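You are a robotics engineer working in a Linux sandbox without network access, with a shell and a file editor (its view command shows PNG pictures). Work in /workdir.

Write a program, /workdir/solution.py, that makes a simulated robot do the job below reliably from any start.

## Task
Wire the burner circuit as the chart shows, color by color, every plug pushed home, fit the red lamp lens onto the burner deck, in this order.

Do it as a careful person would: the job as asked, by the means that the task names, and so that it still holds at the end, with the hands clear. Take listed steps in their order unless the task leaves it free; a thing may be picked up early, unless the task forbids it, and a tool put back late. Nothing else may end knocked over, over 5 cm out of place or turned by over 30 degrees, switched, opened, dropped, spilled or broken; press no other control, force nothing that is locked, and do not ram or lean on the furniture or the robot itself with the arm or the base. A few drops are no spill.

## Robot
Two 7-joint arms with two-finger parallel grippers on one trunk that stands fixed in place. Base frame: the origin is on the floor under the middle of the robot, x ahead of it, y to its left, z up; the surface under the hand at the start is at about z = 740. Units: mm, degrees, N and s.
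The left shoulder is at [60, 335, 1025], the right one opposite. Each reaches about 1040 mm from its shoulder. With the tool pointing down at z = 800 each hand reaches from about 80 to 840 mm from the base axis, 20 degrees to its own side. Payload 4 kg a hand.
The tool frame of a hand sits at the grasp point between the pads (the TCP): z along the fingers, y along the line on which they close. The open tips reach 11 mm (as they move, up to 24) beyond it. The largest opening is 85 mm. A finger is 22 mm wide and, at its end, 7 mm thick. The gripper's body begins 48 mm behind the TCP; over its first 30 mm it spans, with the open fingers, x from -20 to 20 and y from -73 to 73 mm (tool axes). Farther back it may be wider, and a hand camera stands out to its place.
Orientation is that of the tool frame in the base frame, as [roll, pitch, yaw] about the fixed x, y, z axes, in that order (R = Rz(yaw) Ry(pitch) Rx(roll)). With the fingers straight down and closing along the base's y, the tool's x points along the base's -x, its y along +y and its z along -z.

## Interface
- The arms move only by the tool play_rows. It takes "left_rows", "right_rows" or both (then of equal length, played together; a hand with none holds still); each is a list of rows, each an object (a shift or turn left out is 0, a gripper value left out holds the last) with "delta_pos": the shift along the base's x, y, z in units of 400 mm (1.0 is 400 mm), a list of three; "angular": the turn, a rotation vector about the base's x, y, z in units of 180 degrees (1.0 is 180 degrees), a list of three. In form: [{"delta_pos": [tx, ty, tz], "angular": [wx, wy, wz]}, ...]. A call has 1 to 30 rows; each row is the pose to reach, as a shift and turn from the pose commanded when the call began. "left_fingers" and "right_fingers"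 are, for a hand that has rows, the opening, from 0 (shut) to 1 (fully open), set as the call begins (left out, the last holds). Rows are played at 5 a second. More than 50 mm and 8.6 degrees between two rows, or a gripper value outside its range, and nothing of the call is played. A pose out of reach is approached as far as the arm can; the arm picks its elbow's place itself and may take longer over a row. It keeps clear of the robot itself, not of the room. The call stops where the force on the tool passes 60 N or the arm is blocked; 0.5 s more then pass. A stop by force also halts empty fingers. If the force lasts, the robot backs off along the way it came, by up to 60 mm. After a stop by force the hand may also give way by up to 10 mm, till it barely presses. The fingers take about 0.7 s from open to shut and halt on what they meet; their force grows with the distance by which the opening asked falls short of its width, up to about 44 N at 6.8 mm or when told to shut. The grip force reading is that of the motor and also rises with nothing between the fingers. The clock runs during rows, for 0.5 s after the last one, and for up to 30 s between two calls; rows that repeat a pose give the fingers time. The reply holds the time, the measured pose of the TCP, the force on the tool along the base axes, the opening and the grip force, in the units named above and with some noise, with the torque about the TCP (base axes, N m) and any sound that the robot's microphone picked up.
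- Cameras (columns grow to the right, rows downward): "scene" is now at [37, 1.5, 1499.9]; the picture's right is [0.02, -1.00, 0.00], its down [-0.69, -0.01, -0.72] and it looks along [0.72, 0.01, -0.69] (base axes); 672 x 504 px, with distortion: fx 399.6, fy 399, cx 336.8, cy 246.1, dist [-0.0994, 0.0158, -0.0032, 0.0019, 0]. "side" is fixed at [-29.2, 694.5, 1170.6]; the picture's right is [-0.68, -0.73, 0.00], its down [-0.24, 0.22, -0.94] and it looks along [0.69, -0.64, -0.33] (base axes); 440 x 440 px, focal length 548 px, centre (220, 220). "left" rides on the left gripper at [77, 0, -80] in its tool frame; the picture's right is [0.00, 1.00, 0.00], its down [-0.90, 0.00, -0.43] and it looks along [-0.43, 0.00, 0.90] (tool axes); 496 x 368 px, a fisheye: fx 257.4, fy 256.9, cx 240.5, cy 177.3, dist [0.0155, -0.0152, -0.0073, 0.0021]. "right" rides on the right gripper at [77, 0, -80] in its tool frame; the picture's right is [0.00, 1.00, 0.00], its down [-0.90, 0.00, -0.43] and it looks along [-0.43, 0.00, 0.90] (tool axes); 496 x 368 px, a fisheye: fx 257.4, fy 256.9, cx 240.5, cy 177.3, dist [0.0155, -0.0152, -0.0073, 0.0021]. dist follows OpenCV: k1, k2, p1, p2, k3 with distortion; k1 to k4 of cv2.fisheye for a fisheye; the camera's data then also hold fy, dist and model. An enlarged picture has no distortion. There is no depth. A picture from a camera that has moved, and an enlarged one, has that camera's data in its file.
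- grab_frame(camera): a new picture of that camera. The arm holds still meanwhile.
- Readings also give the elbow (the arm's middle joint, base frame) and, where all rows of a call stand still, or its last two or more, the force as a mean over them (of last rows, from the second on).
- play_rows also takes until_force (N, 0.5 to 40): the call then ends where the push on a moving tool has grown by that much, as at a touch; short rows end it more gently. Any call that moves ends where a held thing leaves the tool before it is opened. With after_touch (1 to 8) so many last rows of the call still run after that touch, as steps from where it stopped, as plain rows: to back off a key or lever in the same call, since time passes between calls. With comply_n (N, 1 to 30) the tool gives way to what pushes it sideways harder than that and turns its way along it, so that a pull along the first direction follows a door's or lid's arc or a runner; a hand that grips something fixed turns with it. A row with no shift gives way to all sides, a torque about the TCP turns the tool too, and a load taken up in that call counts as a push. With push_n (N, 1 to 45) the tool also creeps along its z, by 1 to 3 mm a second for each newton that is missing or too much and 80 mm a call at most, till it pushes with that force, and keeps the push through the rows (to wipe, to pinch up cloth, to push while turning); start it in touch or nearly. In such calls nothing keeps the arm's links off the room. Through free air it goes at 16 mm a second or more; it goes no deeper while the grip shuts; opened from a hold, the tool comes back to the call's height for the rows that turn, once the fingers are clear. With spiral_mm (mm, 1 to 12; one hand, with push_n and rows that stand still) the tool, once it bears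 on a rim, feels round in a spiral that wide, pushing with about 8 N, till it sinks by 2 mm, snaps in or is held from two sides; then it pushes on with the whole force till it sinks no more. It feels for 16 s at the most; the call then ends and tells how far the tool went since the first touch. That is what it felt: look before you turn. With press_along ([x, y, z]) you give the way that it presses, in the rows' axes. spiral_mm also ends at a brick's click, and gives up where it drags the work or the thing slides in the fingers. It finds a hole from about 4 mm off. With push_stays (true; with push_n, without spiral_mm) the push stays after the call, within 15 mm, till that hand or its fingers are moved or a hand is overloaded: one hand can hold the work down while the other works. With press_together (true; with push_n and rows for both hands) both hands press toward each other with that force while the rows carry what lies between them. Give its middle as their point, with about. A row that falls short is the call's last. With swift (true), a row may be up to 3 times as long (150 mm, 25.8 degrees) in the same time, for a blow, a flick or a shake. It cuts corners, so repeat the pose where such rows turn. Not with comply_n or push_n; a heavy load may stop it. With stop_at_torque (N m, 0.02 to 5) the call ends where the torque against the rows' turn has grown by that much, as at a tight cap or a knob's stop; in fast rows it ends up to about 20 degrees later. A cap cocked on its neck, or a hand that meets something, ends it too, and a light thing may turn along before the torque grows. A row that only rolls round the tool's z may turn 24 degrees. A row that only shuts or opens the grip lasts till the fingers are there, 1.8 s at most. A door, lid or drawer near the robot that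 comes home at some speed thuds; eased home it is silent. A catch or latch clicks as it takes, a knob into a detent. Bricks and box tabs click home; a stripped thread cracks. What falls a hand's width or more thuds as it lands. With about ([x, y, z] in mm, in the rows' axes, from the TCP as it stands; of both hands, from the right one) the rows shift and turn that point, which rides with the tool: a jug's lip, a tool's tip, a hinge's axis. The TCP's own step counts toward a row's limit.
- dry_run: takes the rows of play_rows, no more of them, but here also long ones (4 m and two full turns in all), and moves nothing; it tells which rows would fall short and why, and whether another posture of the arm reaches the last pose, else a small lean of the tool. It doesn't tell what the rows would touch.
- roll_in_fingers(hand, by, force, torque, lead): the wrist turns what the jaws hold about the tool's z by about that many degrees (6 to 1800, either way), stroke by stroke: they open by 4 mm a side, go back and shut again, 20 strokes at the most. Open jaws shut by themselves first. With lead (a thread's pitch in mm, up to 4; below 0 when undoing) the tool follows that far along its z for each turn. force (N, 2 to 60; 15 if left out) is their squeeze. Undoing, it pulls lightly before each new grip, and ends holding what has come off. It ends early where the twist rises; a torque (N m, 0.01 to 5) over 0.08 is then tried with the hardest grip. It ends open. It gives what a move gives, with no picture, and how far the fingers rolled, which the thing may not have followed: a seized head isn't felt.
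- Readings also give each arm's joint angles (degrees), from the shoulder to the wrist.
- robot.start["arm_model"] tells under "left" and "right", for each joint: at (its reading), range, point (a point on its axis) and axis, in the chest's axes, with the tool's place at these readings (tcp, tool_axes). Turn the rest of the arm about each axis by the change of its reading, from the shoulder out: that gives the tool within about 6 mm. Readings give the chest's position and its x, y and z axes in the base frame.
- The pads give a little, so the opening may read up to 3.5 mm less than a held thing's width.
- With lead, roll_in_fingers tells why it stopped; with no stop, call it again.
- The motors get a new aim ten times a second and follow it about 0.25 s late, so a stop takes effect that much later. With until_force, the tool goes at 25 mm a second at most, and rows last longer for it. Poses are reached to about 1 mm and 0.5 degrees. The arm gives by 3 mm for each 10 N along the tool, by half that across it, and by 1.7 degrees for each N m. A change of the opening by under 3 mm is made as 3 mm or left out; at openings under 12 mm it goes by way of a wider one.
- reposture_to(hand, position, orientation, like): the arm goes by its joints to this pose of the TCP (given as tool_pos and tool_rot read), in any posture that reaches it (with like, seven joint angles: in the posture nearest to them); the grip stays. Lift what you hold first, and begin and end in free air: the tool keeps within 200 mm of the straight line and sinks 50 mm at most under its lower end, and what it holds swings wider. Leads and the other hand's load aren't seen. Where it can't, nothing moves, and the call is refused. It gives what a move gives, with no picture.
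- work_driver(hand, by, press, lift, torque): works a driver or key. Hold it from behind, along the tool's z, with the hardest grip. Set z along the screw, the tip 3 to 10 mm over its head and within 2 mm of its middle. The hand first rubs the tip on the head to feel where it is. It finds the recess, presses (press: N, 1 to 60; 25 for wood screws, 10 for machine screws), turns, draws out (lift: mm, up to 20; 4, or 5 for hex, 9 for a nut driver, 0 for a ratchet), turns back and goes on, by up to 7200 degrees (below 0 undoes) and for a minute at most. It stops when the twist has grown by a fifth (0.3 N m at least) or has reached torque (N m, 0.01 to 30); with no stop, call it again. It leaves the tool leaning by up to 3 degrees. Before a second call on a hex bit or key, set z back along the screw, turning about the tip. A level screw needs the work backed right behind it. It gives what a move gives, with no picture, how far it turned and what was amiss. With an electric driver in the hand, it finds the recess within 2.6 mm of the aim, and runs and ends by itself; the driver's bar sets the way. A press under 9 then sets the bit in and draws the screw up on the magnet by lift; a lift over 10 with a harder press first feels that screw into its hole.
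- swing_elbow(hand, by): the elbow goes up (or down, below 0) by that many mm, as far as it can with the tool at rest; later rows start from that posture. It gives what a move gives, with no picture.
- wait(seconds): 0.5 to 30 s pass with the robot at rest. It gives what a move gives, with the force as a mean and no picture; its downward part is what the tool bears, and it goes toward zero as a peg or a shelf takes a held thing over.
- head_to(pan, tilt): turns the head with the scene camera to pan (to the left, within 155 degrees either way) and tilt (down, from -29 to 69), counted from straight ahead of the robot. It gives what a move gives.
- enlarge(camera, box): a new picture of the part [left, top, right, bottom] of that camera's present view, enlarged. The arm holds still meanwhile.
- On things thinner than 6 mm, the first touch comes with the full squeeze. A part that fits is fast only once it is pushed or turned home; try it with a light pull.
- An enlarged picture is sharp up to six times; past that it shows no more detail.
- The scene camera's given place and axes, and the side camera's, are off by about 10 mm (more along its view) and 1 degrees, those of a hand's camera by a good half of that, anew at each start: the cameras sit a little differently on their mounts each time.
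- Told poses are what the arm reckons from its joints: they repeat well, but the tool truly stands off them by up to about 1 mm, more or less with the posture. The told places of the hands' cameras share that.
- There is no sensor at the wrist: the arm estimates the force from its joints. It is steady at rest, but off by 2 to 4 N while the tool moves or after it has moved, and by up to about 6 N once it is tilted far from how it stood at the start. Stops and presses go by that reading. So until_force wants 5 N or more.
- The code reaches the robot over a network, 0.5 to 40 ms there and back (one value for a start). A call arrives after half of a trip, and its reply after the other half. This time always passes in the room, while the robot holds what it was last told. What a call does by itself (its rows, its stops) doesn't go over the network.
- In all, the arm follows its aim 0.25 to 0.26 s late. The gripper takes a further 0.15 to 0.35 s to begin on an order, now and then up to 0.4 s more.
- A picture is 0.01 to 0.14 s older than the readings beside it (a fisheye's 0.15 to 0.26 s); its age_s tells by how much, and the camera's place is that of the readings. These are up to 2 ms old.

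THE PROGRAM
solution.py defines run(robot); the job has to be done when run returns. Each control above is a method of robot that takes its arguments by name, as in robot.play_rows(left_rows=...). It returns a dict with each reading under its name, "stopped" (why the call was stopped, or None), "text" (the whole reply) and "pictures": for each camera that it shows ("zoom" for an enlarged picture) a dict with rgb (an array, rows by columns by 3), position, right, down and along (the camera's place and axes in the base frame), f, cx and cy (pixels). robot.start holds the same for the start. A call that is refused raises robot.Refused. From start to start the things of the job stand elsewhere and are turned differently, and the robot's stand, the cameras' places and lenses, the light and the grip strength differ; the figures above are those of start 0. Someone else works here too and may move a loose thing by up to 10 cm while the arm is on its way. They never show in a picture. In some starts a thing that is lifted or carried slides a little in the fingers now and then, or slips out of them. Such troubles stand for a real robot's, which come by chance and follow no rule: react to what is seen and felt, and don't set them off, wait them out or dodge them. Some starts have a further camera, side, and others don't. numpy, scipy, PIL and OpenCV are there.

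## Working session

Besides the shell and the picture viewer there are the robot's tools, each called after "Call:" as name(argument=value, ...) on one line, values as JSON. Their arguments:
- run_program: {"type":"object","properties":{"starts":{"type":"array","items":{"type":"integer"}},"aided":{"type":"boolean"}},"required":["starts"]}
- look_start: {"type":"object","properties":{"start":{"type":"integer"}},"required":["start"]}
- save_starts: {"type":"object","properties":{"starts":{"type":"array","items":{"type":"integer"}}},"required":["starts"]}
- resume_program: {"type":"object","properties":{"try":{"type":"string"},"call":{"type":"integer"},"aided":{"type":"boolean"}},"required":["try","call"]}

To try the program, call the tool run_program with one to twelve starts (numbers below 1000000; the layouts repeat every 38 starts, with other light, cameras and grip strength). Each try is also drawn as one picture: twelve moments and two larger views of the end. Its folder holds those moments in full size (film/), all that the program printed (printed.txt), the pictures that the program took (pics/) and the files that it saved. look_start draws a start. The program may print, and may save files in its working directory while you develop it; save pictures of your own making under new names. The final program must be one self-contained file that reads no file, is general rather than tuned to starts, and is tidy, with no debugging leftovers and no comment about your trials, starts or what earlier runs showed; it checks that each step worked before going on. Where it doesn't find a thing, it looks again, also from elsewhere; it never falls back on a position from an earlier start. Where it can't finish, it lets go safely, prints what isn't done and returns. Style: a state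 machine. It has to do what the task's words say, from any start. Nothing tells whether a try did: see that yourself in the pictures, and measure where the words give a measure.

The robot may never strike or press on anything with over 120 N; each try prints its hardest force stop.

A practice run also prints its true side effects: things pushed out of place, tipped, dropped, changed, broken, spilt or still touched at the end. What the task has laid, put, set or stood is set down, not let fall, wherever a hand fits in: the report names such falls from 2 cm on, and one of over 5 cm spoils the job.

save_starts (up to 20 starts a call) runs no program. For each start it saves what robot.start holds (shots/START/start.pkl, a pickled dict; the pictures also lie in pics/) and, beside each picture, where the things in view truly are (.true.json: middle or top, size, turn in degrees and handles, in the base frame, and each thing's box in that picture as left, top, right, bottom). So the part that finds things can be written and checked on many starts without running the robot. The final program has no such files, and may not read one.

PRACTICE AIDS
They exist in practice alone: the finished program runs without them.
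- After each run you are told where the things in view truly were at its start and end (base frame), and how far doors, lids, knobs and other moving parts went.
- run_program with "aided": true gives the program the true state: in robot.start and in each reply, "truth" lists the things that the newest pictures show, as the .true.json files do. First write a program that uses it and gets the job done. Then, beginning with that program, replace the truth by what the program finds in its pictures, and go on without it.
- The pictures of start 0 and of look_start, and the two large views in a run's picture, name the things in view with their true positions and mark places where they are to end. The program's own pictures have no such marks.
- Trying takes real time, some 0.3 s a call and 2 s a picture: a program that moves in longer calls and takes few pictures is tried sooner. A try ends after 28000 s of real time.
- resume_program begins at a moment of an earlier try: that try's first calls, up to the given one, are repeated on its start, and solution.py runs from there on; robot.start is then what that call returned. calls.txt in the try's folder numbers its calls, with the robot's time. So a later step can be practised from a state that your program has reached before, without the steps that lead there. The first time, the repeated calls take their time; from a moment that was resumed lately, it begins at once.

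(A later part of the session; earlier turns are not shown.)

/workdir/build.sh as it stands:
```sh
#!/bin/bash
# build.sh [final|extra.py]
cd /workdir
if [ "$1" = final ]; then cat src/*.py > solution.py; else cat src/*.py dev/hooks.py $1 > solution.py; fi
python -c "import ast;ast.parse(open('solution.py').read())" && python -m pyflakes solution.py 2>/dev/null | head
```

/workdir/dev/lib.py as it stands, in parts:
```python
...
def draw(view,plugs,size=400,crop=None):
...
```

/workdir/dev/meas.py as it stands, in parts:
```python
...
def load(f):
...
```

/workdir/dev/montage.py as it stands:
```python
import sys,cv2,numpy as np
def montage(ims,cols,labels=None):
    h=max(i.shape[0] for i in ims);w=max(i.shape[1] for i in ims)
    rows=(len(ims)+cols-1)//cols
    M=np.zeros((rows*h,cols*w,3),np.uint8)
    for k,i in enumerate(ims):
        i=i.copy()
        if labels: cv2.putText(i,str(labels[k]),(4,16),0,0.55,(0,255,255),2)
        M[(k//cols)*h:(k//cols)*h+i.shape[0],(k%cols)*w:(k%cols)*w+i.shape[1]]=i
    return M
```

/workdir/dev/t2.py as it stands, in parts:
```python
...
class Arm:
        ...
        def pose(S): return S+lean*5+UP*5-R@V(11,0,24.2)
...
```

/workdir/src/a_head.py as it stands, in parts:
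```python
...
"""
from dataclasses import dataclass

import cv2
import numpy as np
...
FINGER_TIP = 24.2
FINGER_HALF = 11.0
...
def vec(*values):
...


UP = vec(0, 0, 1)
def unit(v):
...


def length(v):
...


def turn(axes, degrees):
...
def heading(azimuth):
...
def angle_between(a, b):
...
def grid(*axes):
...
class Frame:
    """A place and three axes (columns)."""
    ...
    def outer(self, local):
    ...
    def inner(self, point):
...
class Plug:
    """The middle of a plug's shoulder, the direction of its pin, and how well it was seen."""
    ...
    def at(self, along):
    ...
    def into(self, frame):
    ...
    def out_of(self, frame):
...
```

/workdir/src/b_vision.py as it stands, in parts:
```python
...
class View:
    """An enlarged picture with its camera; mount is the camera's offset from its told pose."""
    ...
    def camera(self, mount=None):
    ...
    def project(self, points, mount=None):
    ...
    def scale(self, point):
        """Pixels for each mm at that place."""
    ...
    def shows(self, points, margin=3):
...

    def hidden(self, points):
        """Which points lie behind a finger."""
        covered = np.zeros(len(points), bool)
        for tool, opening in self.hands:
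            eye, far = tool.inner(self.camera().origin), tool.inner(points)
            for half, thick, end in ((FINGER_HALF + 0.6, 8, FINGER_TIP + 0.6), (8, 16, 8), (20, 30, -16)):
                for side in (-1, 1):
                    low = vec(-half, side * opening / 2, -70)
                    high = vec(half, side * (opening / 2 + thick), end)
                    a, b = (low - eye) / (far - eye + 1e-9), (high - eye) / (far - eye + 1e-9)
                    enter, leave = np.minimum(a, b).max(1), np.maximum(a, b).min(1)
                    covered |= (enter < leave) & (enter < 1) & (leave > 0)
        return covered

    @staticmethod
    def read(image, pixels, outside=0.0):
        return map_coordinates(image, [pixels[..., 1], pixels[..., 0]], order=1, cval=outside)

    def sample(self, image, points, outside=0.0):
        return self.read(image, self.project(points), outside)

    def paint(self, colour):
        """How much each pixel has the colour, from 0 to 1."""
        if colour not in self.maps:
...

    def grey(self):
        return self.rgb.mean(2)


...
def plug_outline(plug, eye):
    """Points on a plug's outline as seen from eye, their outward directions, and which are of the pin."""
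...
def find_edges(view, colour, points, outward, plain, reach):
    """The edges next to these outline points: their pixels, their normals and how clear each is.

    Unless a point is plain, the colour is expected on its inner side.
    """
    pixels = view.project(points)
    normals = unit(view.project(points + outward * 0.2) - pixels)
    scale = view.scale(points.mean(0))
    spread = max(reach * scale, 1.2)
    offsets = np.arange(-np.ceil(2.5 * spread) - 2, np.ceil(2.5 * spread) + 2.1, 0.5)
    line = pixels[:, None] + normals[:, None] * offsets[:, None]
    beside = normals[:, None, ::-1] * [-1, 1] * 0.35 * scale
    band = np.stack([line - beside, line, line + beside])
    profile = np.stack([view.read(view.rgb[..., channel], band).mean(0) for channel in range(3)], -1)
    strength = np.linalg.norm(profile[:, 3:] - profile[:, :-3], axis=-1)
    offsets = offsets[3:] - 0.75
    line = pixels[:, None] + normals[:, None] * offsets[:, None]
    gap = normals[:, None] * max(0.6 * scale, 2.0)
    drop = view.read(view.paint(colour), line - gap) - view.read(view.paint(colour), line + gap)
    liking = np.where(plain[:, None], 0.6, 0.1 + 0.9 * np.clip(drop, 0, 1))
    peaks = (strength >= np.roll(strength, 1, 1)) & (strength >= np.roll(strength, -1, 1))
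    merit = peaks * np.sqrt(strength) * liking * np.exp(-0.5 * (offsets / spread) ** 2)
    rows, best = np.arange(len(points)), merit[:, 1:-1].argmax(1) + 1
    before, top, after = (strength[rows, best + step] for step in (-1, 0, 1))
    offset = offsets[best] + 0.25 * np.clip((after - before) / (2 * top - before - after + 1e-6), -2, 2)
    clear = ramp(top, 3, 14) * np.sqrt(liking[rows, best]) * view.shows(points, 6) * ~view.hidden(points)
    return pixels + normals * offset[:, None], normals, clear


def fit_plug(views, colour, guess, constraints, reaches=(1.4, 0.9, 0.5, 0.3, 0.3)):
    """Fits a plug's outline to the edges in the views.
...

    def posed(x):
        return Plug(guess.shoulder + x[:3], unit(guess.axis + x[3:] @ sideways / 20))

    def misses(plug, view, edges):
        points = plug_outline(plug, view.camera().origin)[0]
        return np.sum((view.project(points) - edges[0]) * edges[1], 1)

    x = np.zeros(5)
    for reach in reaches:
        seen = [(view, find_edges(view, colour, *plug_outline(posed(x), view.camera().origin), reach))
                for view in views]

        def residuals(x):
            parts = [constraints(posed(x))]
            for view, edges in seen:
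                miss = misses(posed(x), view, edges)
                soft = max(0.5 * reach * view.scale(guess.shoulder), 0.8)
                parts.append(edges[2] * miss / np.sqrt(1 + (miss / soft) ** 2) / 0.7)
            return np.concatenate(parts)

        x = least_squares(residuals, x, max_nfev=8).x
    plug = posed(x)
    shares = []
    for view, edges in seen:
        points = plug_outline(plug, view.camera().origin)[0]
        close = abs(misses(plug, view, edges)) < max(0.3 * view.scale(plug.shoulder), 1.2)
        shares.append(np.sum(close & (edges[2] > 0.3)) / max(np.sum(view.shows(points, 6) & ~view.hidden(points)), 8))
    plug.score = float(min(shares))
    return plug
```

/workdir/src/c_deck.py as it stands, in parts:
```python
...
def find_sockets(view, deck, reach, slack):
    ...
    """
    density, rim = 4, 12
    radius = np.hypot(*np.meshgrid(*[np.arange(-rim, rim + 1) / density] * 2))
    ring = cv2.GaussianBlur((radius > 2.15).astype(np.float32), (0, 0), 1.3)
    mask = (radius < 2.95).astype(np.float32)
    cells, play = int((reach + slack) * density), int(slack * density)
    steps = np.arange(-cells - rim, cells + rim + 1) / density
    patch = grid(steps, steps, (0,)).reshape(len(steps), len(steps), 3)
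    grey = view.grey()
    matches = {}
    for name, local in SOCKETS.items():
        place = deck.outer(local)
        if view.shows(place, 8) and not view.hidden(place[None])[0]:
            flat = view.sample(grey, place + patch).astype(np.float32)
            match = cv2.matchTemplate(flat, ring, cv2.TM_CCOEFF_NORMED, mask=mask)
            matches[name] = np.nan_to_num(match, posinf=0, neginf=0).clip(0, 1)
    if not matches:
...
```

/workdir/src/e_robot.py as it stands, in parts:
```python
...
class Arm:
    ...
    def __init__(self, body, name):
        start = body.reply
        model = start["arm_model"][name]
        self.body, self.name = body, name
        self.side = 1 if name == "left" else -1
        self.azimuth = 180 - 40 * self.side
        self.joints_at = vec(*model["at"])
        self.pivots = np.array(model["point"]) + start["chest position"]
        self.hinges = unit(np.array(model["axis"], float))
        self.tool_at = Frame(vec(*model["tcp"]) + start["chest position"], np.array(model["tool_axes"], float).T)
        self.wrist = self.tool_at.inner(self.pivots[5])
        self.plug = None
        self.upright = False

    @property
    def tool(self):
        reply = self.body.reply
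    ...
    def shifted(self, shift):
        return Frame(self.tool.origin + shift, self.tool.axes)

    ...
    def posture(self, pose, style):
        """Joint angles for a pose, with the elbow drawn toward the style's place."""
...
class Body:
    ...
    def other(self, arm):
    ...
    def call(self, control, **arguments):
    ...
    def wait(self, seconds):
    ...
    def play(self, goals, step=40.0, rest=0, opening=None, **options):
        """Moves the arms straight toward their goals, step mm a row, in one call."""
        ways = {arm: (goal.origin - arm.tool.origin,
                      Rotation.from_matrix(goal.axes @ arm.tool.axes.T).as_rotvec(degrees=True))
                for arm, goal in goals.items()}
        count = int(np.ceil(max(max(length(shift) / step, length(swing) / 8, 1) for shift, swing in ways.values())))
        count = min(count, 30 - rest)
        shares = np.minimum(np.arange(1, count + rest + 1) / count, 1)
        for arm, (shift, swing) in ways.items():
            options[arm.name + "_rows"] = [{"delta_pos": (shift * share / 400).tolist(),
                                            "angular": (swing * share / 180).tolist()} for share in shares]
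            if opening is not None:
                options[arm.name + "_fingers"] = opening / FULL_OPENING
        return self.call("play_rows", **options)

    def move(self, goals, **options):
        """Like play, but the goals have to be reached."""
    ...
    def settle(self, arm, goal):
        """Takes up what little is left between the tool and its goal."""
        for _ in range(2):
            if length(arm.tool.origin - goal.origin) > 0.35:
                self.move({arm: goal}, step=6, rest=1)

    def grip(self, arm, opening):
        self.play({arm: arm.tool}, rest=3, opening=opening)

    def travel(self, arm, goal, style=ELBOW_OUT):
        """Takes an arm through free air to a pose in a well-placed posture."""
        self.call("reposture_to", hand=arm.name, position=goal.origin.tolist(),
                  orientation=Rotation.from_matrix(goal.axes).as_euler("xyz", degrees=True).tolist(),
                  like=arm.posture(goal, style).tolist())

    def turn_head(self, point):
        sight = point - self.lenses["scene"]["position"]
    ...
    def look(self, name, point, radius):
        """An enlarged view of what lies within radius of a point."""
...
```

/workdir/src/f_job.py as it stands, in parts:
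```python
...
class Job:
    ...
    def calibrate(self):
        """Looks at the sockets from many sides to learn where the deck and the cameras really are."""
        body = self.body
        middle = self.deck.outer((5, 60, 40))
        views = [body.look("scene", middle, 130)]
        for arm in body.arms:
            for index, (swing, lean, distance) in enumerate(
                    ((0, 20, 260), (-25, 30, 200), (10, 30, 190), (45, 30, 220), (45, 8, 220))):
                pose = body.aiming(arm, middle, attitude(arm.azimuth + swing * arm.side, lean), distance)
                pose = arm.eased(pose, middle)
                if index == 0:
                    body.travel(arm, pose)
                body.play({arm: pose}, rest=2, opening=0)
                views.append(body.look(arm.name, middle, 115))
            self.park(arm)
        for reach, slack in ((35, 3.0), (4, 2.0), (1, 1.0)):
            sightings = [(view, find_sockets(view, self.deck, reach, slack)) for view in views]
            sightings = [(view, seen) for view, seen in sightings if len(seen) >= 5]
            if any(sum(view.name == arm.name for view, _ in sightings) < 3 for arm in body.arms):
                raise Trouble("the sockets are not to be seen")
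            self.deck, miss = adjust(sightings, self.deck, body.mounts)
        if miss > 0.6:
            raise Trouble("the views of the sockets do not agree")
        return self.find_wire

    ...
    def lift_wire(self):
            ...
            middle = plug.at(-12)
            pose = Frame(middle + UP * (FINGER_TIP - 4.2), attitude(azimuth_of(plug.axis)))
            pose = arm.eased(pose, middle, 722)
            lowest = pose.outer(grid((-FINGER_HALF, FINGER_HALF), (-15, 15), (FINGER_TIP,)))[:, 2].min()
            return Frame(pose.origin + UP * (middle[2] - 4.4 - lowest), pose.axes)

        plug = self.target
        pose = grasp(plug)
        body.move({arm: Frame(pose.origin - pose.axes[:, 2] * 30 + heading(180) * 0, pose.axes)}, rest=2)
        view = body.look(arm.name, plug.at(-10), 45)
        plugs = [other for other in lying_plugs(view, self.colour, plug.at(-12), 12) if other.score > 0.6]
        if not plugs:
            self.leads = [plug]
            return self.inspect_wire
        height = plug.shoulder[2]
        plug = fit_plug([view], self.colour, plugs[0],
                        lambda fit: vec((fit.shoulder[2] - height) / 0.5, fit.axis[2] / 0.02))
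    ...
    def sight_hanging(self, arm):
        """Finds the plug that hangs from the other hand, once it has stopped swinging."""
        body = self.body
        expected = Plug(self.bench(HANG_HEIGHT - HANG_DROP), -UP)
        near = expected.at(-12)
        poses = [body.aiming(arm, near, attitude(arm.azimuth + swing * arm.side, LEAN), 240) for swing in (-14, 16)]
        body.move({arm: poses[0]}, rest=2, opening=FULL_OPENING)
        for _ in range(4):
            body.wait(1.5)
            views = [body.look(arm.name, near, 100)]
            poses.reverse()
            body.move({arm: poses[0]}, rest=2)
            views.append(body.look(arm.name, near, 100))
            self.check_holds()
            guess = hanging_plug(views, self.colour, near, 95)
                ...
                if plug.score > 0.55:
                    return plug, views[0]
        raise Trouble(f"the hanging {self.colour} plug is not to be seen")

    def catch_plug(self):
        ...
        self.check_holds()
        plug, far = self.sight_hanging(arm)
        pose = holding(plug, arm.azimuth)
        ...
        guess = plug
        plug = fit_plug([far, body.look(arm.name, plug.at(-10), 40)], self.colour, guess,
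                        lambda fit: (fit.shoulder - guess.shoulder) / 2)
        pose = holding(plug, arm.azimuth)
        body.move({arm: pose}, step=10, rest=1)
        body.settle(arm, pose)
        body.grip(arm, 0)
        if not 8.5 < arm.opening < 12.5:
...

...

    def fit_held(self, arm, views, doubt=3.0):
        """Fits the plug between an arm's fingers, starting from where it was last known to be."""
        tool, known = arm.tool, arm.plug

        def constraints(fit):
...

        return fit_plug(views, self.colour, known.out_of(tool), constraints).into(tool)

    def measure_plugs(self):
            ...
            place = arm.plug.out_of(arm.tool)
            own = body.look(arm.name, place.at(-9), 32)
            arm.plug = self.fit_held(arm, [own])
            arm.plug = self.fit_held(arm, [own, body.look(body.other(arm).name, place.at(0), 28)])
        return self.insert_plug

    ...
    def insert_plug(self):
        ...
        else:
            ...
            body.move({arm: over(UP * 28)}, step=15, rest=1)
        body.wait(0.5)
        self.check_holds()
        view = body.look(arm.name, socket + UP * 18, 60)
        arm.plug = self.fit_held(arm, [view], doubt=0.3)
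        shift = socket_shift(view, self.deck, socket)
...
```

Call:
run_program(starts=[0], aided=true)

```text
start 0: the program crashed; ended at 137 s after 94 calls; force stops 0; side effects: zone black lead b is still touched; picture: runs/011_start0/film.png
truly, at the start (base frame, mm): black wire middle [826.0, 325.0, 743.0]; black bullet plug middle [778.0, 247.0, 745.0], turned 157.0 degrees; black bullet plug middle [820.0, 234.0, 745.0], turned -13.0 degrees; red wire middle [657.0, 303.0, 743.0]; red bullet plug middle [639.0, 214.0, 745.0], turned 179.0 degrees; red bullet plug middle [683.0, 216.0, 745.0], turned 12.0 degrees; orange wire middle [504.0, 259.0, 743.0]; orange bullet plug middle [437.0, 197.0, 745.0], turned -26.0 degrees; orange bullet plug middle [474.0, 173.0, 745.0], turned -30.0 degrees; yellow wire middle [729.0, -335.0, 743.0]; yellow bullet plug middle [690.0, -252.0, 745.0], turned 15.0 degrees; yellow bullet plug middle [733.0, -243.0, 745.0], turned 15.0 degrees; blue wire middle [611.0, -397.0, 743.0]; blue bullet plug middle [578.0, -312.0, 745.0], turned 171.0 degrees; blue bullet plug middle [621.0, -307.0, 745.0], turned 19.0 degrees; burner deck middle [648.0, -5.0, 764.0], turned -90.0 degrees
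truly, at the end (base frame, mm): black wire middle [689.0, 42.0, 839.0]; black bullet plug middle [683.0, 143.0, 791.0], turned -152.0 degrees; black bullet plug middle [644.0, -5.0, 867.0], turned 108.0 degrees; red wire middle [657.0, 303.0, 743.0]; red bullet plug middle [639.0, 214.0, 745.0], turned 179.0 degrees; red bullet plug middle [683.0, 216.0, 745.0], turned 12.0 degrees; orange wire middle [504.0, 259.0, 743.0]; orange bullet plug middle [437.0, 197.0, 745.0], turned -26.0 degrees; orange bullet plug middle [474.0, 173.0, 745.0], turned -30.0 degrees; yellow wire middle [729.0, -335.0, 743.0]; yellow bullet plug middle [690.0, -252.0, 745.0], turned 15.0 degrees; yellow bullet plug middle [733.0, -243.0, 745.0], turned 15.0 degrees; blue wire middle [611.0, -397.0, 743.0]; blue bullet plug middle [578.0, -312.0, 745.0], turned 171.0 degrees; blue bullet plug middle [621.0, -307.0, 745.0], turned 19.0 degrees; burner deck middle [648.0, -5.0, 764.0], turned -90.0 degrees
Traceback (most recent call last):
  File "solution.py", line 1046, in run
    Job(robot).run()
    ~~~~~~~~~~~~~~^^
  File "solution.py", line 1042, in run
    state = state()
  File "solution.py", line 1110, in g
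    try: return f(self, *a)
                ~^^^^^^^^^^
  File "solution.py", line 1032, in insert_plug
    body.move({arm: arm.shifted(heading(azimuth) * 50 - arm.tool.axes[:, 2] * 50)}, step=15)
    ~~~~~~~~~^^^^^^^^^^^^^^^^^^^^^^^^^^^^^^^^^^^^^^^^^^^^^^^^^^^^^^^^^^^^^^^^^^^^^^^^^^^^^^^
  File "solution.py", line 657, in move
    raise Trouble(f"the {arm.name} arm fell short of its goal")
<run_path>.Trouble: the left arm fell short of its goal
```

```bash
cd /workdir && grep -v "^  #.* play [LR][^{]*$" runs/011_start0/log.txt | cut -c1-330 | head -60; tail -22 runs/011_start0/log.txt | cut -c1-260
```

```text
== survey black after #0
  #1 5s repo L[ 400.3  330.8 1019.9] F[-1. -0. -2.] w85.1 q[ -65   74 -137  123   64   90  149]   
  #2 10s repo R[ 399.6 -330.2 1019.8] F[-2.  1. -1.] w85.1 q[ -65   74 -137  123   63   90  149]   
   > find_deck 0.3s (array([655., -11., 740.]), 357.75)
== calibrate black after #5
  #7 14s repo L[619.6  83.5 938.9] F[ 1. -2.  0.] w85.1 q[-15  67 -93  83  78  78 150]   
  #10 18s play L[641.7  83.2 894.5] F[-0. -1. -1.] w0.0  {'left hand out of reach, approached as fa': 'row 4 (row 4: joint 7 at its end (1 is at the shoulder); short by 9.0 '} 
  #18 27s repo L[ 399.3  330.1 1019.6] F[ 1. -1. -2.] w0.0 q[ -65   74 -137  123   64   91  148]   
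  #19 30s repo R[618.9  12.8 939. ] F[-1. -2.  0.] w85.1 q[ -2  66 -86  73  76  77 148]   
  #30 44s repo R[ 400.3 -330.6 1020.1] F[-1. -1. -1.] w0.0 q[ -65   74 -137  123   64   91  148]   
   > adjust 0.2s (array([648.5,  -4.8, 739.7]), 0.05, 0.04, [10, 8, 6, 8, 8, 8, 8, 8, 8, 8, 8], {'scene': array([-2.8,  0.2,  2.2, -0.4, -0.1, -1.3]), 'left': array([-2.7, -0.6,  2.6,  0.1, -0.5,  0. ]), 'right': array([ 4.6, -2.2, -5.8,  0.4, -0.1,  0.3])})
   > adjust 0.2s (array([648.5,  -4.8, 739.7]), 0.01, 0.04, [10, 10, 8, 10, 10, 10, 10, 8, 9, 10, 10], {'scene': array([-3.2,  0.3,  2.2, -0.4, -0.1, -1.3]), 'left': array([-2.6, -0.7,  2.7,  0.1, -0.6,  0.1]), 'right': array([ 4.7, -2.2, -5.8,  0.4, -0.1,  0.4])})
   > adjust 0.2s (array([648.5,  -4.8, 739.7]), 0.01, 0.04, [10, 10, 8, 10, 10, 10, 10, 8, 9, 10, 10], {'scene': array([-3.2,  0.3,  2.2, -0.4, -0.1, -1.3]), 'left': array([-2.6, -0.7,  2.7,  0.1, -0.6,  0.1]), 'right': array([ 4.7, -2.2, -5.8,  0.4, -0.1,  0.4])})
== find_wire black after #30
   > lying_plugs 0.4s [33] [819.6 234.7 745.1] tilt 90.0 az 252 s0.98 err[-0.4  0.7  0.1] truetilt 90 | [777.6 248.1 745.1] tilt 90.0 az 253 s0.97 err[-0.4  1.1  0.1] truetilt 90 | [607.2  91.2 745.1] tilt 90.0 az 187 s0.73 err[-170.8 -155.8    0.1] truetilt 90
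   > lying_plugs 0.4s [36] [ 347.5 -325.6  745.1] tilt 90.0 az 144 s0.77 err[-430.5 -572.6    0.1] truetilt 90 | [ 578.5 -530.3  745.1] tilt 90.0 az 311 s0.76 err[-241.5 -764.3    0.1] truetilt 90 | [ 869.5 -577.6  745.1] tilt 90.0 az 324 s0.65 err[  49.5 -811.6    0.1] truetilt 90
== inspect_wire black after #36
  #37 58s repo L[782.5 247.9 898.2] F[ 1. -2. -2.] w0.0 q[ -2  57 -24  46  22  66  74]   
   > lying_plugs 0.1s [39] [777.2 247.7 745.1] tilt 90.0 az 252 s1.00 err[-0.8  0.7  0.1] truetilt 90 | [820.1 235.4 745.1] tilt 90.0 az 253 s0.95 err[0.1 1.4 0.1] truetilt 90 | [762.5 336.4 745.1] tilt 90.0 az 285 s0.78 err[-15.5  89.4   0.1] truetilt 90
== lift_wire black after #39
   > lying_plugs 0.0s [41] [778.1 249.3 745.1] tilt 90.0 az 252 s1.00 err[0.1 2.3 0.1] truetilt 90
   > fit_plug 0.1s [41] [777.9 248.4 745.4] tilt 88.9 az 253 s0.93 err[-0.1  1.4  0.4] truetilt 90
  #43 64s play L[778.9 251.3 765.3] F[ 1. -1. -1.] w22.0 {'until_force': 8}  
  #48 75s repo L[ 428.1 -102.7 1098.9] F[ 1. -0. -2.] w10.8 q[  7  40 -88  85  65  74 124]   
== catch_plug black after #48
  #50 79s wait L[ 428.  -102.5 1098.7] F[-0. -2. -2.] w10.8   
   > hanging_plug 0.5s [51, 53] [ 479.4 -157.3  835.6] tilt 3.2 az 146 s1.00 err[-0.6  0.7 -3.4] truetilt 6
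   > fit_plug 0.2s [51, 53] [ 478.9 -158.1  840.6] tilt 5.4 az 177 s0.98 err[-1.1 -0.1  1.6] truetilt 6
   > fit_plug 0.2s [51, 55] [ 479.9 -157.8  839. ] tilt 6.0 az 185 s0.29 err[ 0.9  1.2 -0. ] truetilt 6
== change_over black after #59
== catch_plug black after #63
  #65 99s wait R[ 428.  -187.1 1098.3] F[-1.  1. -1.] w10.1   
   > hanging_plug 0.3s [66, 68] [ 451. -132.  855.] tilt 13.5 az 183 s1.00 err[-0. -1. -4.] truetilt 17
   > fit_plug 0.2s [66, 68] [ 450.6 -131.1  859.7] tilt 15.5 az 178 s0.98 err[-0.4 -0.1  0.7] truetilt 17
   > fit_plug 0.2s [66, 70] [ 451.  -131.5  859. ] tilt 15.4 az 179 s1.00 err[-0.  -0.5 -0. ] truetilt 17
== measure_plugs black after #74
   > fit_plug 0.1s [77] [ 481.4 -102.8  907.4] tilt 3.5 az 143 s0.71 err[ 3.4 -2.8 -1.6] truetilt 2
   > fit_plug 0.2s [77, 78] [ 481.2 -102.6  907.6] tilt 3.3 az 143 s0.19 err[ 3.2 -2.6 -1.4] truetilt 2
   > fit_plug 0.1s [79] [ 478.1 -189.1  908.3] tilt 5.2 az 215 s0.97 err[1.1 0.9 0.3] truetilt 0
   > fit_plug 0.2s [79, 80] [ 477.1 -190.   909. ] tilt 0.4 az 85 s0.92 err[0.1 0.  1. ] truetilt 0
== insert_plug black after #80
  #83 119s wait L[664.1 151.6 839.1] F[ 0. -1. -1.] w10.8 REL[-0.7 -0.1 28.1] R[638.4 -10.  889.9] F[ 1. -0. -1.] w10.1   
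   > fit_plug 0.1s [84] [673.6 145.2 814.9] tilt 0.2 az 302 s0.69 err[ 3.6 -1.8 -1.1] truetilt 1
   > socket_shift 0.0s (84, array([-0.1, -0.3,  0.1]))
  #88 124s play L[664.5 150.7 823.2] F[ 0. -1.  0.] w10.8 REL[-0.3 -0.7 11.8] {'until_force': 7} {'stopped in row 7 (left hand)': 'the force on the tool changed by as much as was asked; the commanded p'} STOP stopped in row 7 (left hand): the force on the tool changed 
  #89 126s play L[664.8 151.2 823.2] F[-0. -1.  1.] w10.8 REL[-0.2 -0.5 11.8] {'until_force': 16} {'stopped in row 8 (left hand)': 'the force on the tool changed by as much as was asked; the commanded p'} STOP stopped in row 8 (left hand): the force on the tool changed 
  #90 130s play L[666.9 149.  822.1] F[-3. -0. 25.] w10.8 REL[ 2.5 -2.6 10.9] {'until_force': 26}  
  #91 133s play L[671.3 146.1 817. ] F[ 6. -5. 44.] w10.8 REL[ 7.4 -5.9  6. ] {'until_force': 36}  
  #92 134s wait L[671.3 146.1 816.9] F[ 6. -5. 44.] w10.8 REL[ 7.4 -5.9  5.9] R[637.7 -10.1 890.5] F[ 1. -0. -2.] w10.1   
!! TROUBLE insert_plug the left arm fell short of its goal
  #76 112s play L[473.1 -96.2 932. ] F[-0.  0. -0.] w10.8 R[ 471.1 -195.3  931.5] F[-2. -1. -2.] w10.1   
   > fit_plug 0.1s [77] [ 481.4 -102.8  907.4] tilt 3.5 az 143 s0.71 err[ 3.4 -2.8 -1.6] truetilt 2
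   > fit_plug 0.2s [77, 78] [ 481.2 -102.6  907.6] tilt 3.3 az 143 s0.19 err[ 3.2 -2.6 -1.4] truetilt 2
   > fit_plug 0.1s [79] [ 478.1 -189.1  908.3] tilt 5.2 az 215 s0.97 err[1.1 0.9 0.3] truetilt 0
   > fit_plug 0.2s [79, 80] [ 477.1 -190.   909. ] tilt 0.4 az 85 s0.92 err[0.1 0.  1. ] truetilt 0
== insert_plug black after #80
  #81 116s play L[645.  152.4 940.6] F[-0. -1. -2.] w10.8 R[639.2  -9.6 939.6] F[-1. -0. -2.] w10.1   
  #82 118s play L[664.2 151.5 839.2] F[ 0. -1. -1.] w10.8 REL[-0.6 -0.2 28.2] R[638.4 -10.1 889.9] F[ 1. -1. -1.] w10.1   
  #83 119s wait L[664.1 151.6 839.1] F[ 0. -1. -1.] w10.8 REL[-0.7 -0.1 28.1] R[638.4 -10.  889.9] F[ 1. -0. -1.] w10.1   
   > fit_plug 0.1s [84] [673.6 145.2 814.9] tilt 0.2 az 302 s0.69 err[ 3.6 -1.8 -1.1] truetilt 1
   > socket_shift 0.0s (84, array([-0.1, -0.3,  0.1]))
  #85 120s play L[665.5 151.  828. ] F[ 0.  0. -1.] w10.8 REL[ 0.6 -0.7 16.6]   
  #86 121s play L[664.9 151.6 828.7] F[ 1. -1. -1.] w10.8 REL[-0.2  0.2 17.2]   
  #87 122s play L[664.5 150.9 827.9] F[-0. -1. -1.] w10.8 REL[-0.4 -0.8 16.5]   
  #88 124s play L[664.5 150.7 823.2] F[ 0. -1.  0.] w10.8 REL[-0.3 -0.7 11.8] {'until_force': 7} {'stopped in row 7 (left hand)': 'the force on the tool changed by as much as was asked; the commanded p'} STOP stopped in row 7 (left hand): the force on the tool
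  #89 126s play L[664.8 151.2 823.2] F[-0. -1.  1.] w10.8 REL[-0.2 -0.5 11.8] {'until_force': 16} {'stopped in row 8 (left hand)': 'the force on the tool changed by as much as was asked; the commanded p'} STOP stopped in row 8 (left hand): the force on the too
  #90 130s play L[666.9 149.  822.1] F[-3. -0. 25.] w10.8 REL[ 2.5 -2.6 10.9] {'until_force': 26}  
  #91 133s play L[671.3 146.1 817. ] F[ 6. -5. 44.] w10.8 REL[ 7.4 -5.9  6. ] {'until_force': 36}  
  #92 134s wait L[671.3 146.1 816.9] F[ 6. -5. 44.] w10.8 REL[ 7.4 -5.9  5.9] R[637.7 -10.1 890.5] F[ 1. -0. -2.] w10.1   
  #93 136s play L[665.7 151.  803.5] F[-4.  2. 28.] w18.0 REL[ 0.9 -0.6 -7.8]   
  #94 138s play L[599.4 198.3 824.8] F[ 0. -1. -0.] w20.3   
!! TROUBLE insert_plug the left arm fell short of its goal
```

```bash
cd /workdir && cat >> dev/lib.py <<'E'
def rundir(r):
    ds=sorted(glob.glob('/workdir/runs/*'))
    return ds[-1] if r=='-' else [d for d in ds if d.split('/')[-1].startswith(str(r))][0]
def loadv(r,n):
    d=pickle.load(open(rundir(r)+'/v/%04d.pkl'%n,'rb'))
    v=View(d['name'],d['picture'],d['mount'],[(Frame(a,b),o) for a,b,o in d['hands']]);v.d=d;v.n=n;v.truth=d['truth']
    v.deck=d['deck'] and Frame(*d['deck']);return v
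def fits(r):
    out={}
    try:
      with open(rundir(r)+'/fits.pkl','rb') as f:
        while True:
            ns,ps=pickle.load(f)
            for n in ns: out[n]=[Plug(*p) for p in ps]
    except (EOFError,FileNotFoundError): return out
E
cat > dev/sv.py <<'E'
# sv.py run size n n n ...   (n may be a-b)
exec(open('/workdir/dev/lib.py').read())
r=sys.argv[1];size=int(sys.argv[2]);F=fits(r);have=sorted(int(f[-8:-4]) for f in glob.glob(rundir(r)+'/v/*.pkl'))
ns=[]
for a in sys.argv[3:]:
    ns+=[n for n in have if int(a.split('-')[0])<=n<=int(a.split('-')[-1])]
ims=[draw(loadv(r,n),F.get(n,[]),size) for n in ns]
cv2.imwrite('/workdir/view/a.png',montage(ims,min(len(ims),max(1,1600//size)),['%d %s'%(n,loadv(r,n).name[0]) for n in ns]))
E
python dev/sv.py 011 400 51-55 70-84
```

```text
(no output)
```

View /workdir/view/a.png

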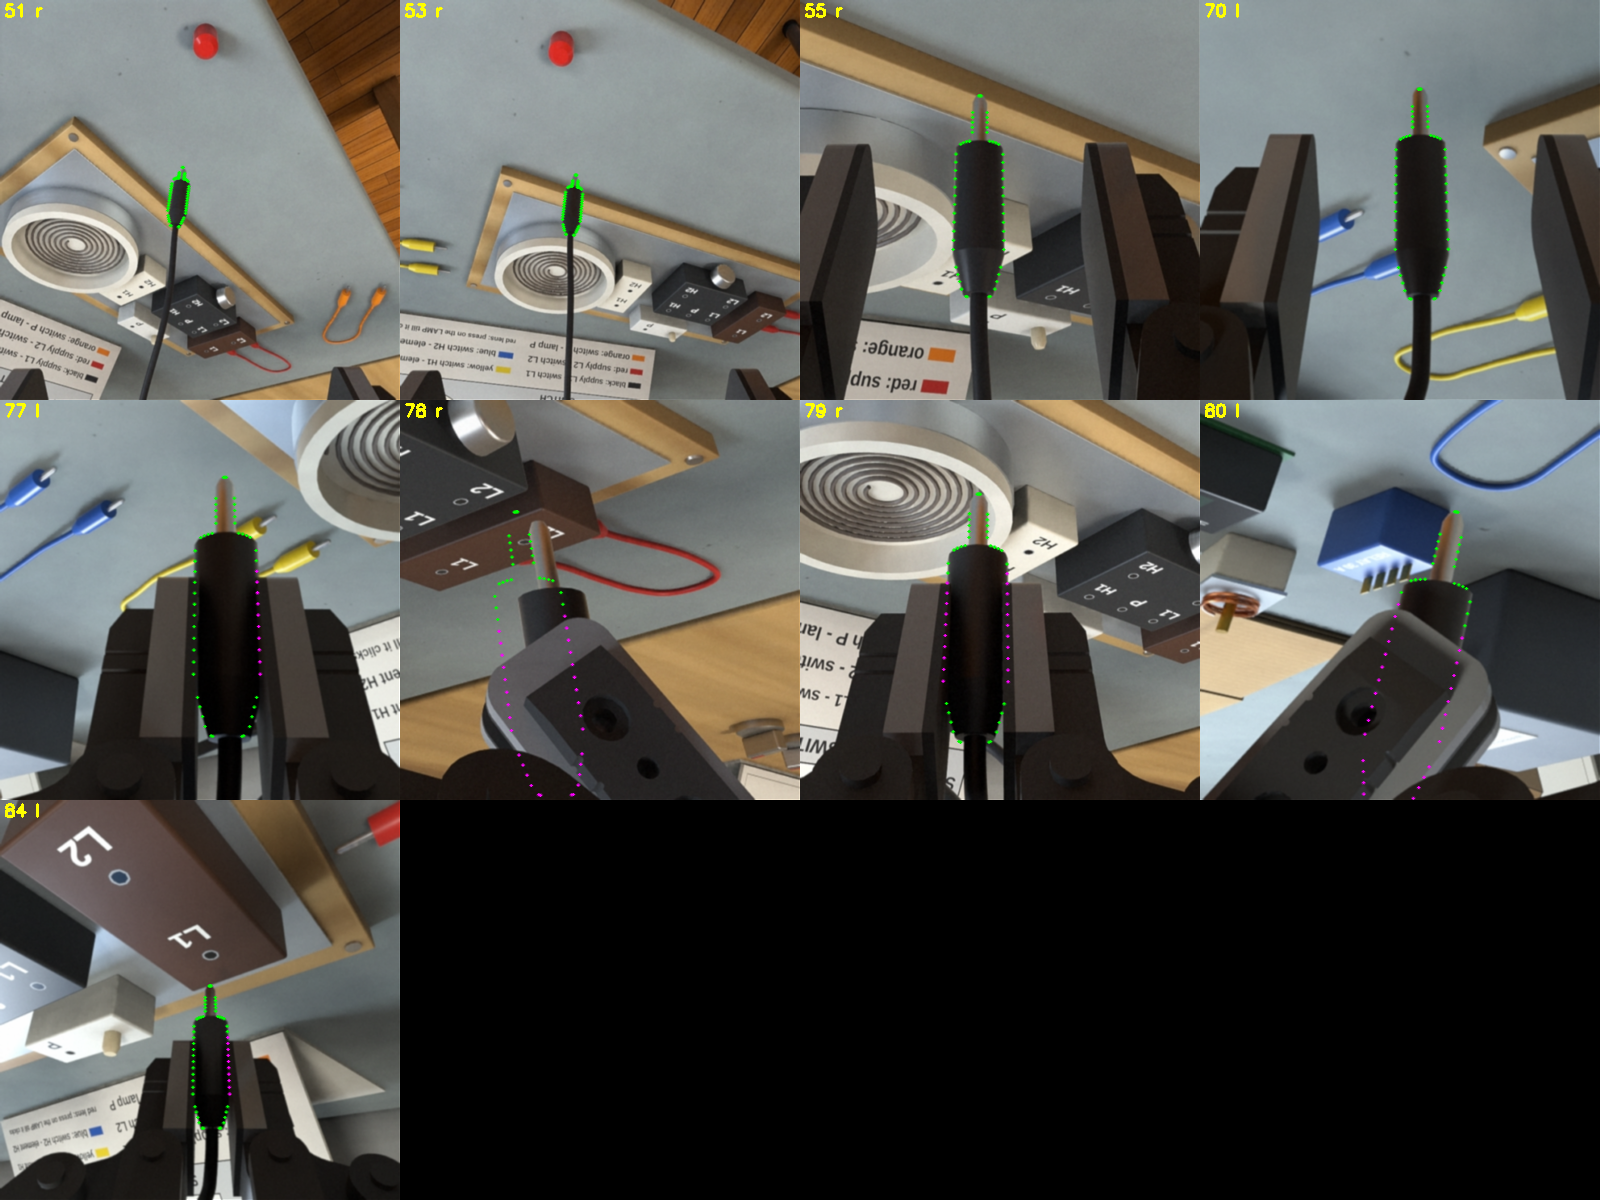

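```bash
cd /workdir && python - <<'E'
s=open('src/b_vision.py').read()
a=s.index('    def hidden(self, points):');b=s.index('    @staticmethod\n    def read')
s=s[:a]+'''    @cached_property
    def fingers(self):
        """A mask of the pixels that the fingers cover."""
        mask = np.zeros(self.rgb.shape[:2], np.float32)
        for tool, opening in self.hands:
            for half, thick, end in ((FINGER_HALF + 0.7, 8, FINGER_TIP + 0.7), (8, 14, 8), (16, 26, -22)):
                for side in (-1, 1):
                    faces = side * (opening / 2 + vec(-0.7, thick))
                    corners = tool.outer(grid((-half, half), faces, (end - 45, end)))
                    if self.camera().inner(corners)[:, 2].min() > 10:
                        cv2.fillConvexPoly(mask, cv2.convexHull(self.project(corners).round().astype(np.int32)), 1)
        return mask

    def hidden(self, points):
        """Which points lie behind a finger or outside the picture."""
        return self.sample(self.fingers, points, outside=1.0) > 0.5

'''+s[b:]
s=s.replace('''    def grey(self):
        return self.rgb.mean(2)
''','''    def slopes(self, blur):
        """The products xx, xy and yy of the colours' slopes, scaled so that a clear edge gives about 1."""
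        smooth = cv2.GaussianBlur(self.rgb, (0, 0), blur)
        dy, dx = (slope * blur for slope in np.gradient(smooth, axis=(0, 1)))
        xx, xy, yy = ((a * b).sum(2) for a, b in ((dx, dx), (dx, dy), (dy, dy)))
        return [part / (xx + yy + 40) for part in (xx, xy, yy)]
''')
s=s.replace("* view.shows(points, 6) * ~view.hidden(points)","* ~view.hidden(points)").replace("max(np.sum(view.shows(points, 6) & ~view.hidden(points)), 8)","max(np.sum(~view.hidden(points)), 8)")
s=s.replace('''    x = np.zeros(5)
''','''    x = np.zeros(5 + len(views))
''').replace("unit(guess.axis + x[3:] @ sideways / 20)","unit(guess.axis + x[3:5] @ sideways / 20)")
s=s.replace('''            parts = [constraints(posed(x))]
            for view, edges in seen:
                miss = misses(posed(x), view, edges)
''','''            parts = [constraints(posed(x)), x[5:] / 0.5]
            for (view, edges), swell in zip(seen, x[5:]):
                miss = misses(posed(x), view, edges) + swell
''').replace("/ soft) ** 2) / 0.7)","/ soft) ** 2) / 1.2)")
s+='''
def search_held(views, colour, held, tool):
    """The pose near held, flat between the pads, that fits the edges best; both in the tool's frame."""
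    plug = held.out_of(tool)
    outlines = []
    for view in views:
        points, outward, pin = plug_outline(plug, view.camera().origin)
        normals = unit(view.project(points + outward * 0.2) - view.project(points))
        blur = 0.4 * view.scale(plug.shoulder)
        outlines.append((view, tool.inner(points) - held.shoulder, normals, pin, view.slopes(blur), 2.5 * blur))

    def rate(changes):
        swings = turn("y", changes[:, 2:])
        shoulders = held.shoulder + np.insert(changes[:, :2], 1, 0, axis=1)
        total = 0
        for view, local, normals, pin, slopes, gap in outlines:
            pixels = view.project(tool.outer(local @ swings.transpose(0, 2, 1) + shoulders[:, None]))
            xx, xy, yy = (view.read(part, pixels) for part in slopes)
            edge = xx * normals[:, 0] ** 2 + 2 * xy * normals[:, 0] * normals[:, 1] + yy * normals[:, 1] ** 2
            inside, outside = (view.read(view.paint(colour), pixels + way * gap * normals) for way in (-1, 1))
            merit = np.where(pin, edge * (1 - 0.5 * inside), edge * (0.4 + 0.6 * np.clip(inside - outside, 0, 1)))
            total = total + ((merit - 0.3) * (view.read(view.fingers, pixels, 1.0) < 0.5)).sum(1)
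        return total - np.linalg.norm(changes / vec(6, 6, 10), axis=1)

    coarse = grid(np.arange(-12, 12.1, 1), np.arange(-12, 12.1, 1), np.arange(-24, 24.1, 3))
    steps = vec(-0.7, -0.35, 0, 0.35, 0.7)
    fine = (coarse[np.argsort(rate(coarse))[-20:], None] + grid(steps, steps, steps * 3)).reshape(-1, 3)
    dx, dz, swing = fine[rate(fine).argmax()]
    return Plug(held.shoulder + vec(dx, 0, dz), turn("y", swing) @ held.axis)

'''
open('src/b_vision.py','w').write(s)
s=open('src/a_head.py').read()
s=s.replace("from dataclasses import dataclass\n","from dataclasses import dataclass\nfrom functools import cached_property\n")
open('src/a_head.py','w').write(s)
s=open('src/c_deck.py').read()
s=s.replace("grey = view.grey()","grey = view.rgb.mean(2)")
open('src/c_deck.py','w').write(s)
E
cat > /tmp/a.py <<'E'
exec(open('/workdir/dev/lib.py').read())
F=fits('011');ims=[]
for a,b,k in((77,78,0),(79,80,1)):
  vs=[loadv('011',a),loadv('011',b)];tool=vs[0].hands[k][0]
  for off,sw in((0,0),(5,10),(-7,-15)):
    g=F[a][0].into(tool);g=Plug(g.shoulder*[1,0,1]+[off,0,off/2],turn('y',sw)@unit(g.axis*[1,0,1]))
    t0=time.time();h=search_held(vs,'black',g,tool);t1=time.time()
    def con(f): l=f.into(tool);return np.r_[(l.shoulder-h.shoulder)/vec(2,.6,2),(l.axis-h.axis)/vec(.1,.02,.1)]
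    p=fit_plug(vs,'black',h.out_of(tool),con,(.6,.4,.3))
    t=min([t for t in vs[0].truth if t['name']=='black bullet plug'],key=lambda t:length(p.shoulder-t['centre']))
    print(h.shoulder,p.into(tool).shoulder,p.at(-9)-t['centre'],t['tilt'],angle_between(p.axis,-UP),p.score,t1-t0)
  ims+=[draw(v,[p]) for v in vs]
cv2.imwrite('view/a.png',montage(ims,4))
E
python /tmp/a.py
```

```text
[10.    0.   30.24] [10.05  0.43 30.4 ] [ 0.42 -0.24  0.59] 2 2.6229910915786494 0.96 0.436389684677124
[10.    0.   30.39] [10.06  0.43 30.4 ] [ 0.43 -0.24  0.59] 2 2.6782211127793523 0.9696969696969697 0.3609771728515625
[10.    0.   30.09] [10.05  0.43 30.4 ] [ 0.42 -0.24  0.59] 2 2.608014939823202 0.9696969696969697 0.350435733795166
[ 8.74  0.   31.6 ] [ 8.73  0.14 31.3 ] [0.14 0.05 1.03] 0 0.3199053570562118 0.9259259259259259 0.37758326530456543
[ 8.74  0.   31.5 ] [ 8.73  0.14 31.3 ] [0.14 0.05 1.03] 0 0.3197974499105511 0.9259259259259259 0.3767240047454834
[ 9.09  0.   31.45] [ 8.73  0.14 31.29] [0.12 0.04 1.04] 0 0.3568639822749379 0.9259259259259259 0.3499743938446045
```

```bash
cd /workdir && python - <<'E'
s=open('src/e_robot.py').read()
s=s.replace('''        self.plug = None
        self.upright = False

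    @property
    def tool''','''        self.aim = self.tool
        self.plug = None
        self.upright = False

    @property
    def tool''')
s=s.replace('''        ways = {arm: (goal.origin - arm.tool.origin,
                      Rotation.from_matrix(goal.axes @ arm.tool.axes.T).as_rotvec(degrees=True))''','''        ways = {arm: (goal.origin - arm.aim.origin,
                      Rotation.from_matrix(goal.axes @ arm.aim.axes.T).as_rotvec(degrees=True))''')
s=s.replace('''        return self.call("play_rows", **options)
''','''        reply = self.call("play_rows", **options)
        cut = reply["stopped"] or "push_n" in options or any("out of reach" in key for key in reply)
        for arm, goal in goals.items():
            astray = length(goal.origin - arm.tool.origin) > 2.5 + 0.35 * length(arm.force)
            arm.aim = arm.tool if cut or astray else goal
        return reply
''')
s=s.replace('''        for _ in range(2):
            if length(arm.tool.origin - goal.origin) > 0.35:
                self.move({arm: goal}, step=6, rest=1)
''','''        for _ in range(2):
            if length(arm.tool.origin - goal.origin) > 0.9:
                arm.aim = arm.tool
                self.move({arm: goal}, step=6, rest=1)
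''')
s=s.replace("self.play({arm: arm.tool}, rest=3, opening=opening)","self.play({arm: arm.aim}, rest=3, opening=opening)")
s=s.replace('''                  like=arm.posture(goal, style).tolist())
''','''                  like=arm.posture(goal, style).tolist())
        arm.aim = goal if length(goal.origin - arm.tool.origin) < 2.5 else arm.tool
''')
s=s.replace("return Frame(self.tool.origin + shift, self.tool.axes)","return Frame(self.aim.origin + shift, self.aim.axes)")
open('src/e_robot.py','w').write(s)
s=open('src/f_job.py').read()
s=s.replace(" + heading(180) * 0","").replace("((0, 20, 260), (-25, 30, 200)","((0, 20, 260), (-10, 36, 200)")
s=s.replace('''                    return plug, views[0]''','''                    return plug''').replace("plug, far = self.sight_hanging(arm)","plug = self.sight_hanging(arm)")
s=s.replace('''        plug = fit_plug([far, body.look(arm.name, plug.at(-10), 40)], self.colour, guess,
                        lambda fit: (fit.shoulder - guess.shoulder) / 2)
''','''        plug = fit_plug([body.look(arm.name, plug.at(-10), 40)], self.colour, guess,
                        lambda fit: np.concatenate([fit.shoulder - guess.shoulder, (fit.axis - guess.axis) * 30]))
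''')
s=s.replace("        body.settle(arm, pose)\n","")
s=s.replace('''    def fit_held(self, arm, views, doubt=3.0):
        """Fits the plug between an arm's fingers, starting from where it was last known to be."""
        tool, known = arm.tool, arm.plug
''','''    def fit_held(self, arm, views, known, doubt):
        """Fits the plug between an arm's fingers, within about doubt mm of a known pose."""
        tool = arm.tool
''').replace("known.out_of(tool), constraints).into(tool)","known.out_of(tool), constraints, (0.6, 0.4, 0.3)).into(tool)")
s=s.replace('''            own = body.look(arm.name, place.at(-9), 32)
            arm.plug = self.fit_held(arm, [own])
            arm.plug = self.fit_held(arm, [own, body.look(body.other(arm).name, place.at(0), 28)])
''','''            views = [body.look(arm.name, place.at(-9), 36), body.look(body.other(arm).name, place.at(0), 32)]
            arm.plug = self.fit_held(arm, views, search_held(views, self.colour, arm.plug, arm.tool), 2.0)
''')
s=s.replace("arm.plug = self.fit_held(arm, [view], doubt=0.3)","arm.plug = self.fit_held(arm, [view], arm.plug, 0.2)")
s=s.replace('''        body.wait(0.5)
        body.grip(arm, 20)
''','''        body.play({arm: arm.tool}, step=3, rest=1)
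        body.wait(0.5)
        body.grip(arm, 20)
''')
open('src/f_job.py','w').write(s)
E
./build.sh
cat > dev/lg.sh <<'E'
#!/bin/bash
# lg.sh run pattern
d=$(ls -d /workdir/runs/* | tail -1); [ "$1" != - ] && d=$(ls -d /workdir/runs/$1* | head -1)
grep -E "$2" $d/log.txt | sed -e "s/{'stopped in row[^}]*}//; s/'stopped in row[^}]*}//; s/STOP stopped in row.*/STOP/; s/'until_force'/uf/" | cut -c1-${3:-200}
E
chmod +x dev/lg.sh
```

```text
(no output)
```

Call:
run_program(starts=[0], aided=true)

```text
start 0: the program crashed; ended at 221 s after 152 calls; force stops 0; side effects: zone red lead a is still touched; picture: runs/012_start0/film.png
truly, at the start (base frame, mm): black wire middle [826.0, 325.0, 743.0]; black bullet plug middle [778.0, 247.0, 745.0], turned 157.0 degrees; black bullet plug middle [820.0, 234.0, 745.0], turned -13.0 degrees; red wire middle [657.0, 303.0, 743.0]; red bullet plug middle [639.0, 214.0, 745.0], turned 179.0 degrees; red bullet plug middle [683.0, 216.0, 745.0], turned 12.0 degrees; orange wire middle [504.0, 259.0, 743.0]; orange bullet plug middle [437.0, 197.0, 745.0], turned -26.0 degrees; orange bullet plug middle [474.0, 173.0, 745.0], turned -30.0 degrees; yellow wire middle [729.0, -335.0, 743.0]; yellow bullet plug middle [690.0, -252.0, 745.0], turned 15.0 degrees; yellow bullet plug middle [733.0, -243.0, 745.0], turned 15.0 degrees; blue wire middle [611.0, -397.0, 743.0]; blue bullet plug middle [578.0, -312.0, 745.0], turned 171.0 degrees; blue bullet plug middle [621.0, -307.0, 745.0], turned 19.0 degrees; burner deck middle [648.0, -5.0, 764.0], turned -90.0 degrees
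truly, at the end (base frame, mm): black wire middle [696.0, 101.0, 805.0]; black bullet plug middle [674.0, 145.0, 787.0], turned -143.0 degrees; black bullet plug middle [648.0, 81.0, 791.0], turned 109.0 degrees; red wire middle [439.0, -138.0, 1023.0]; red bullet plug middle [442.0, -175.0, 1079.0], turned -162.0 degrees; red bullet plug middle [447.0, -154.0, 879.0], turned -140.0 degrees; orange wire middle [504.0, 259.0, 743.0]; orange bullet plug middle [437.0, 197.0, 745.0], turned -26.0 degrees; orange bullet plug middle [474.0, 173.0, 745.0], turned -30.0 degrees; yellow wire middle [729.0, -335.0, 743.0]; yellow bullet plug middle [690.0, -252.0, 745.0], turned 15.0 degrees; yellow bullet plug middle [733.0, -243.0, 745.0], turned 15.0 degrees; blue wire middle [611.0, -397.0, 743.0]; blue bullet plug middle [578.0, -312.0, 745.0], turned 171.0 degrees; blue bullet plug middle [621.0, -307.0, 745.0], turned 19.0 degrees; burner deck middle [648.0, -5.0, 764.0], turned -90.0 degrees
Traceback (most recent call last):
  File "solution.py", line 1091, in run
    Job(robot).run()
    ~~~~~~~~~~~~~~^^
  File "solution.py", line 1087, in run
    state = state()
  File "solution.py", line 1155, in g
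    try: return f(self, *a)
                ~^^^^^^^^^^
  File "solution.py", line 991, in catch_plug
    raise Trouble(f"the hanging {self.colour} plug was missed")
<run_path>.Trouble: the hanging red plug was missed
```

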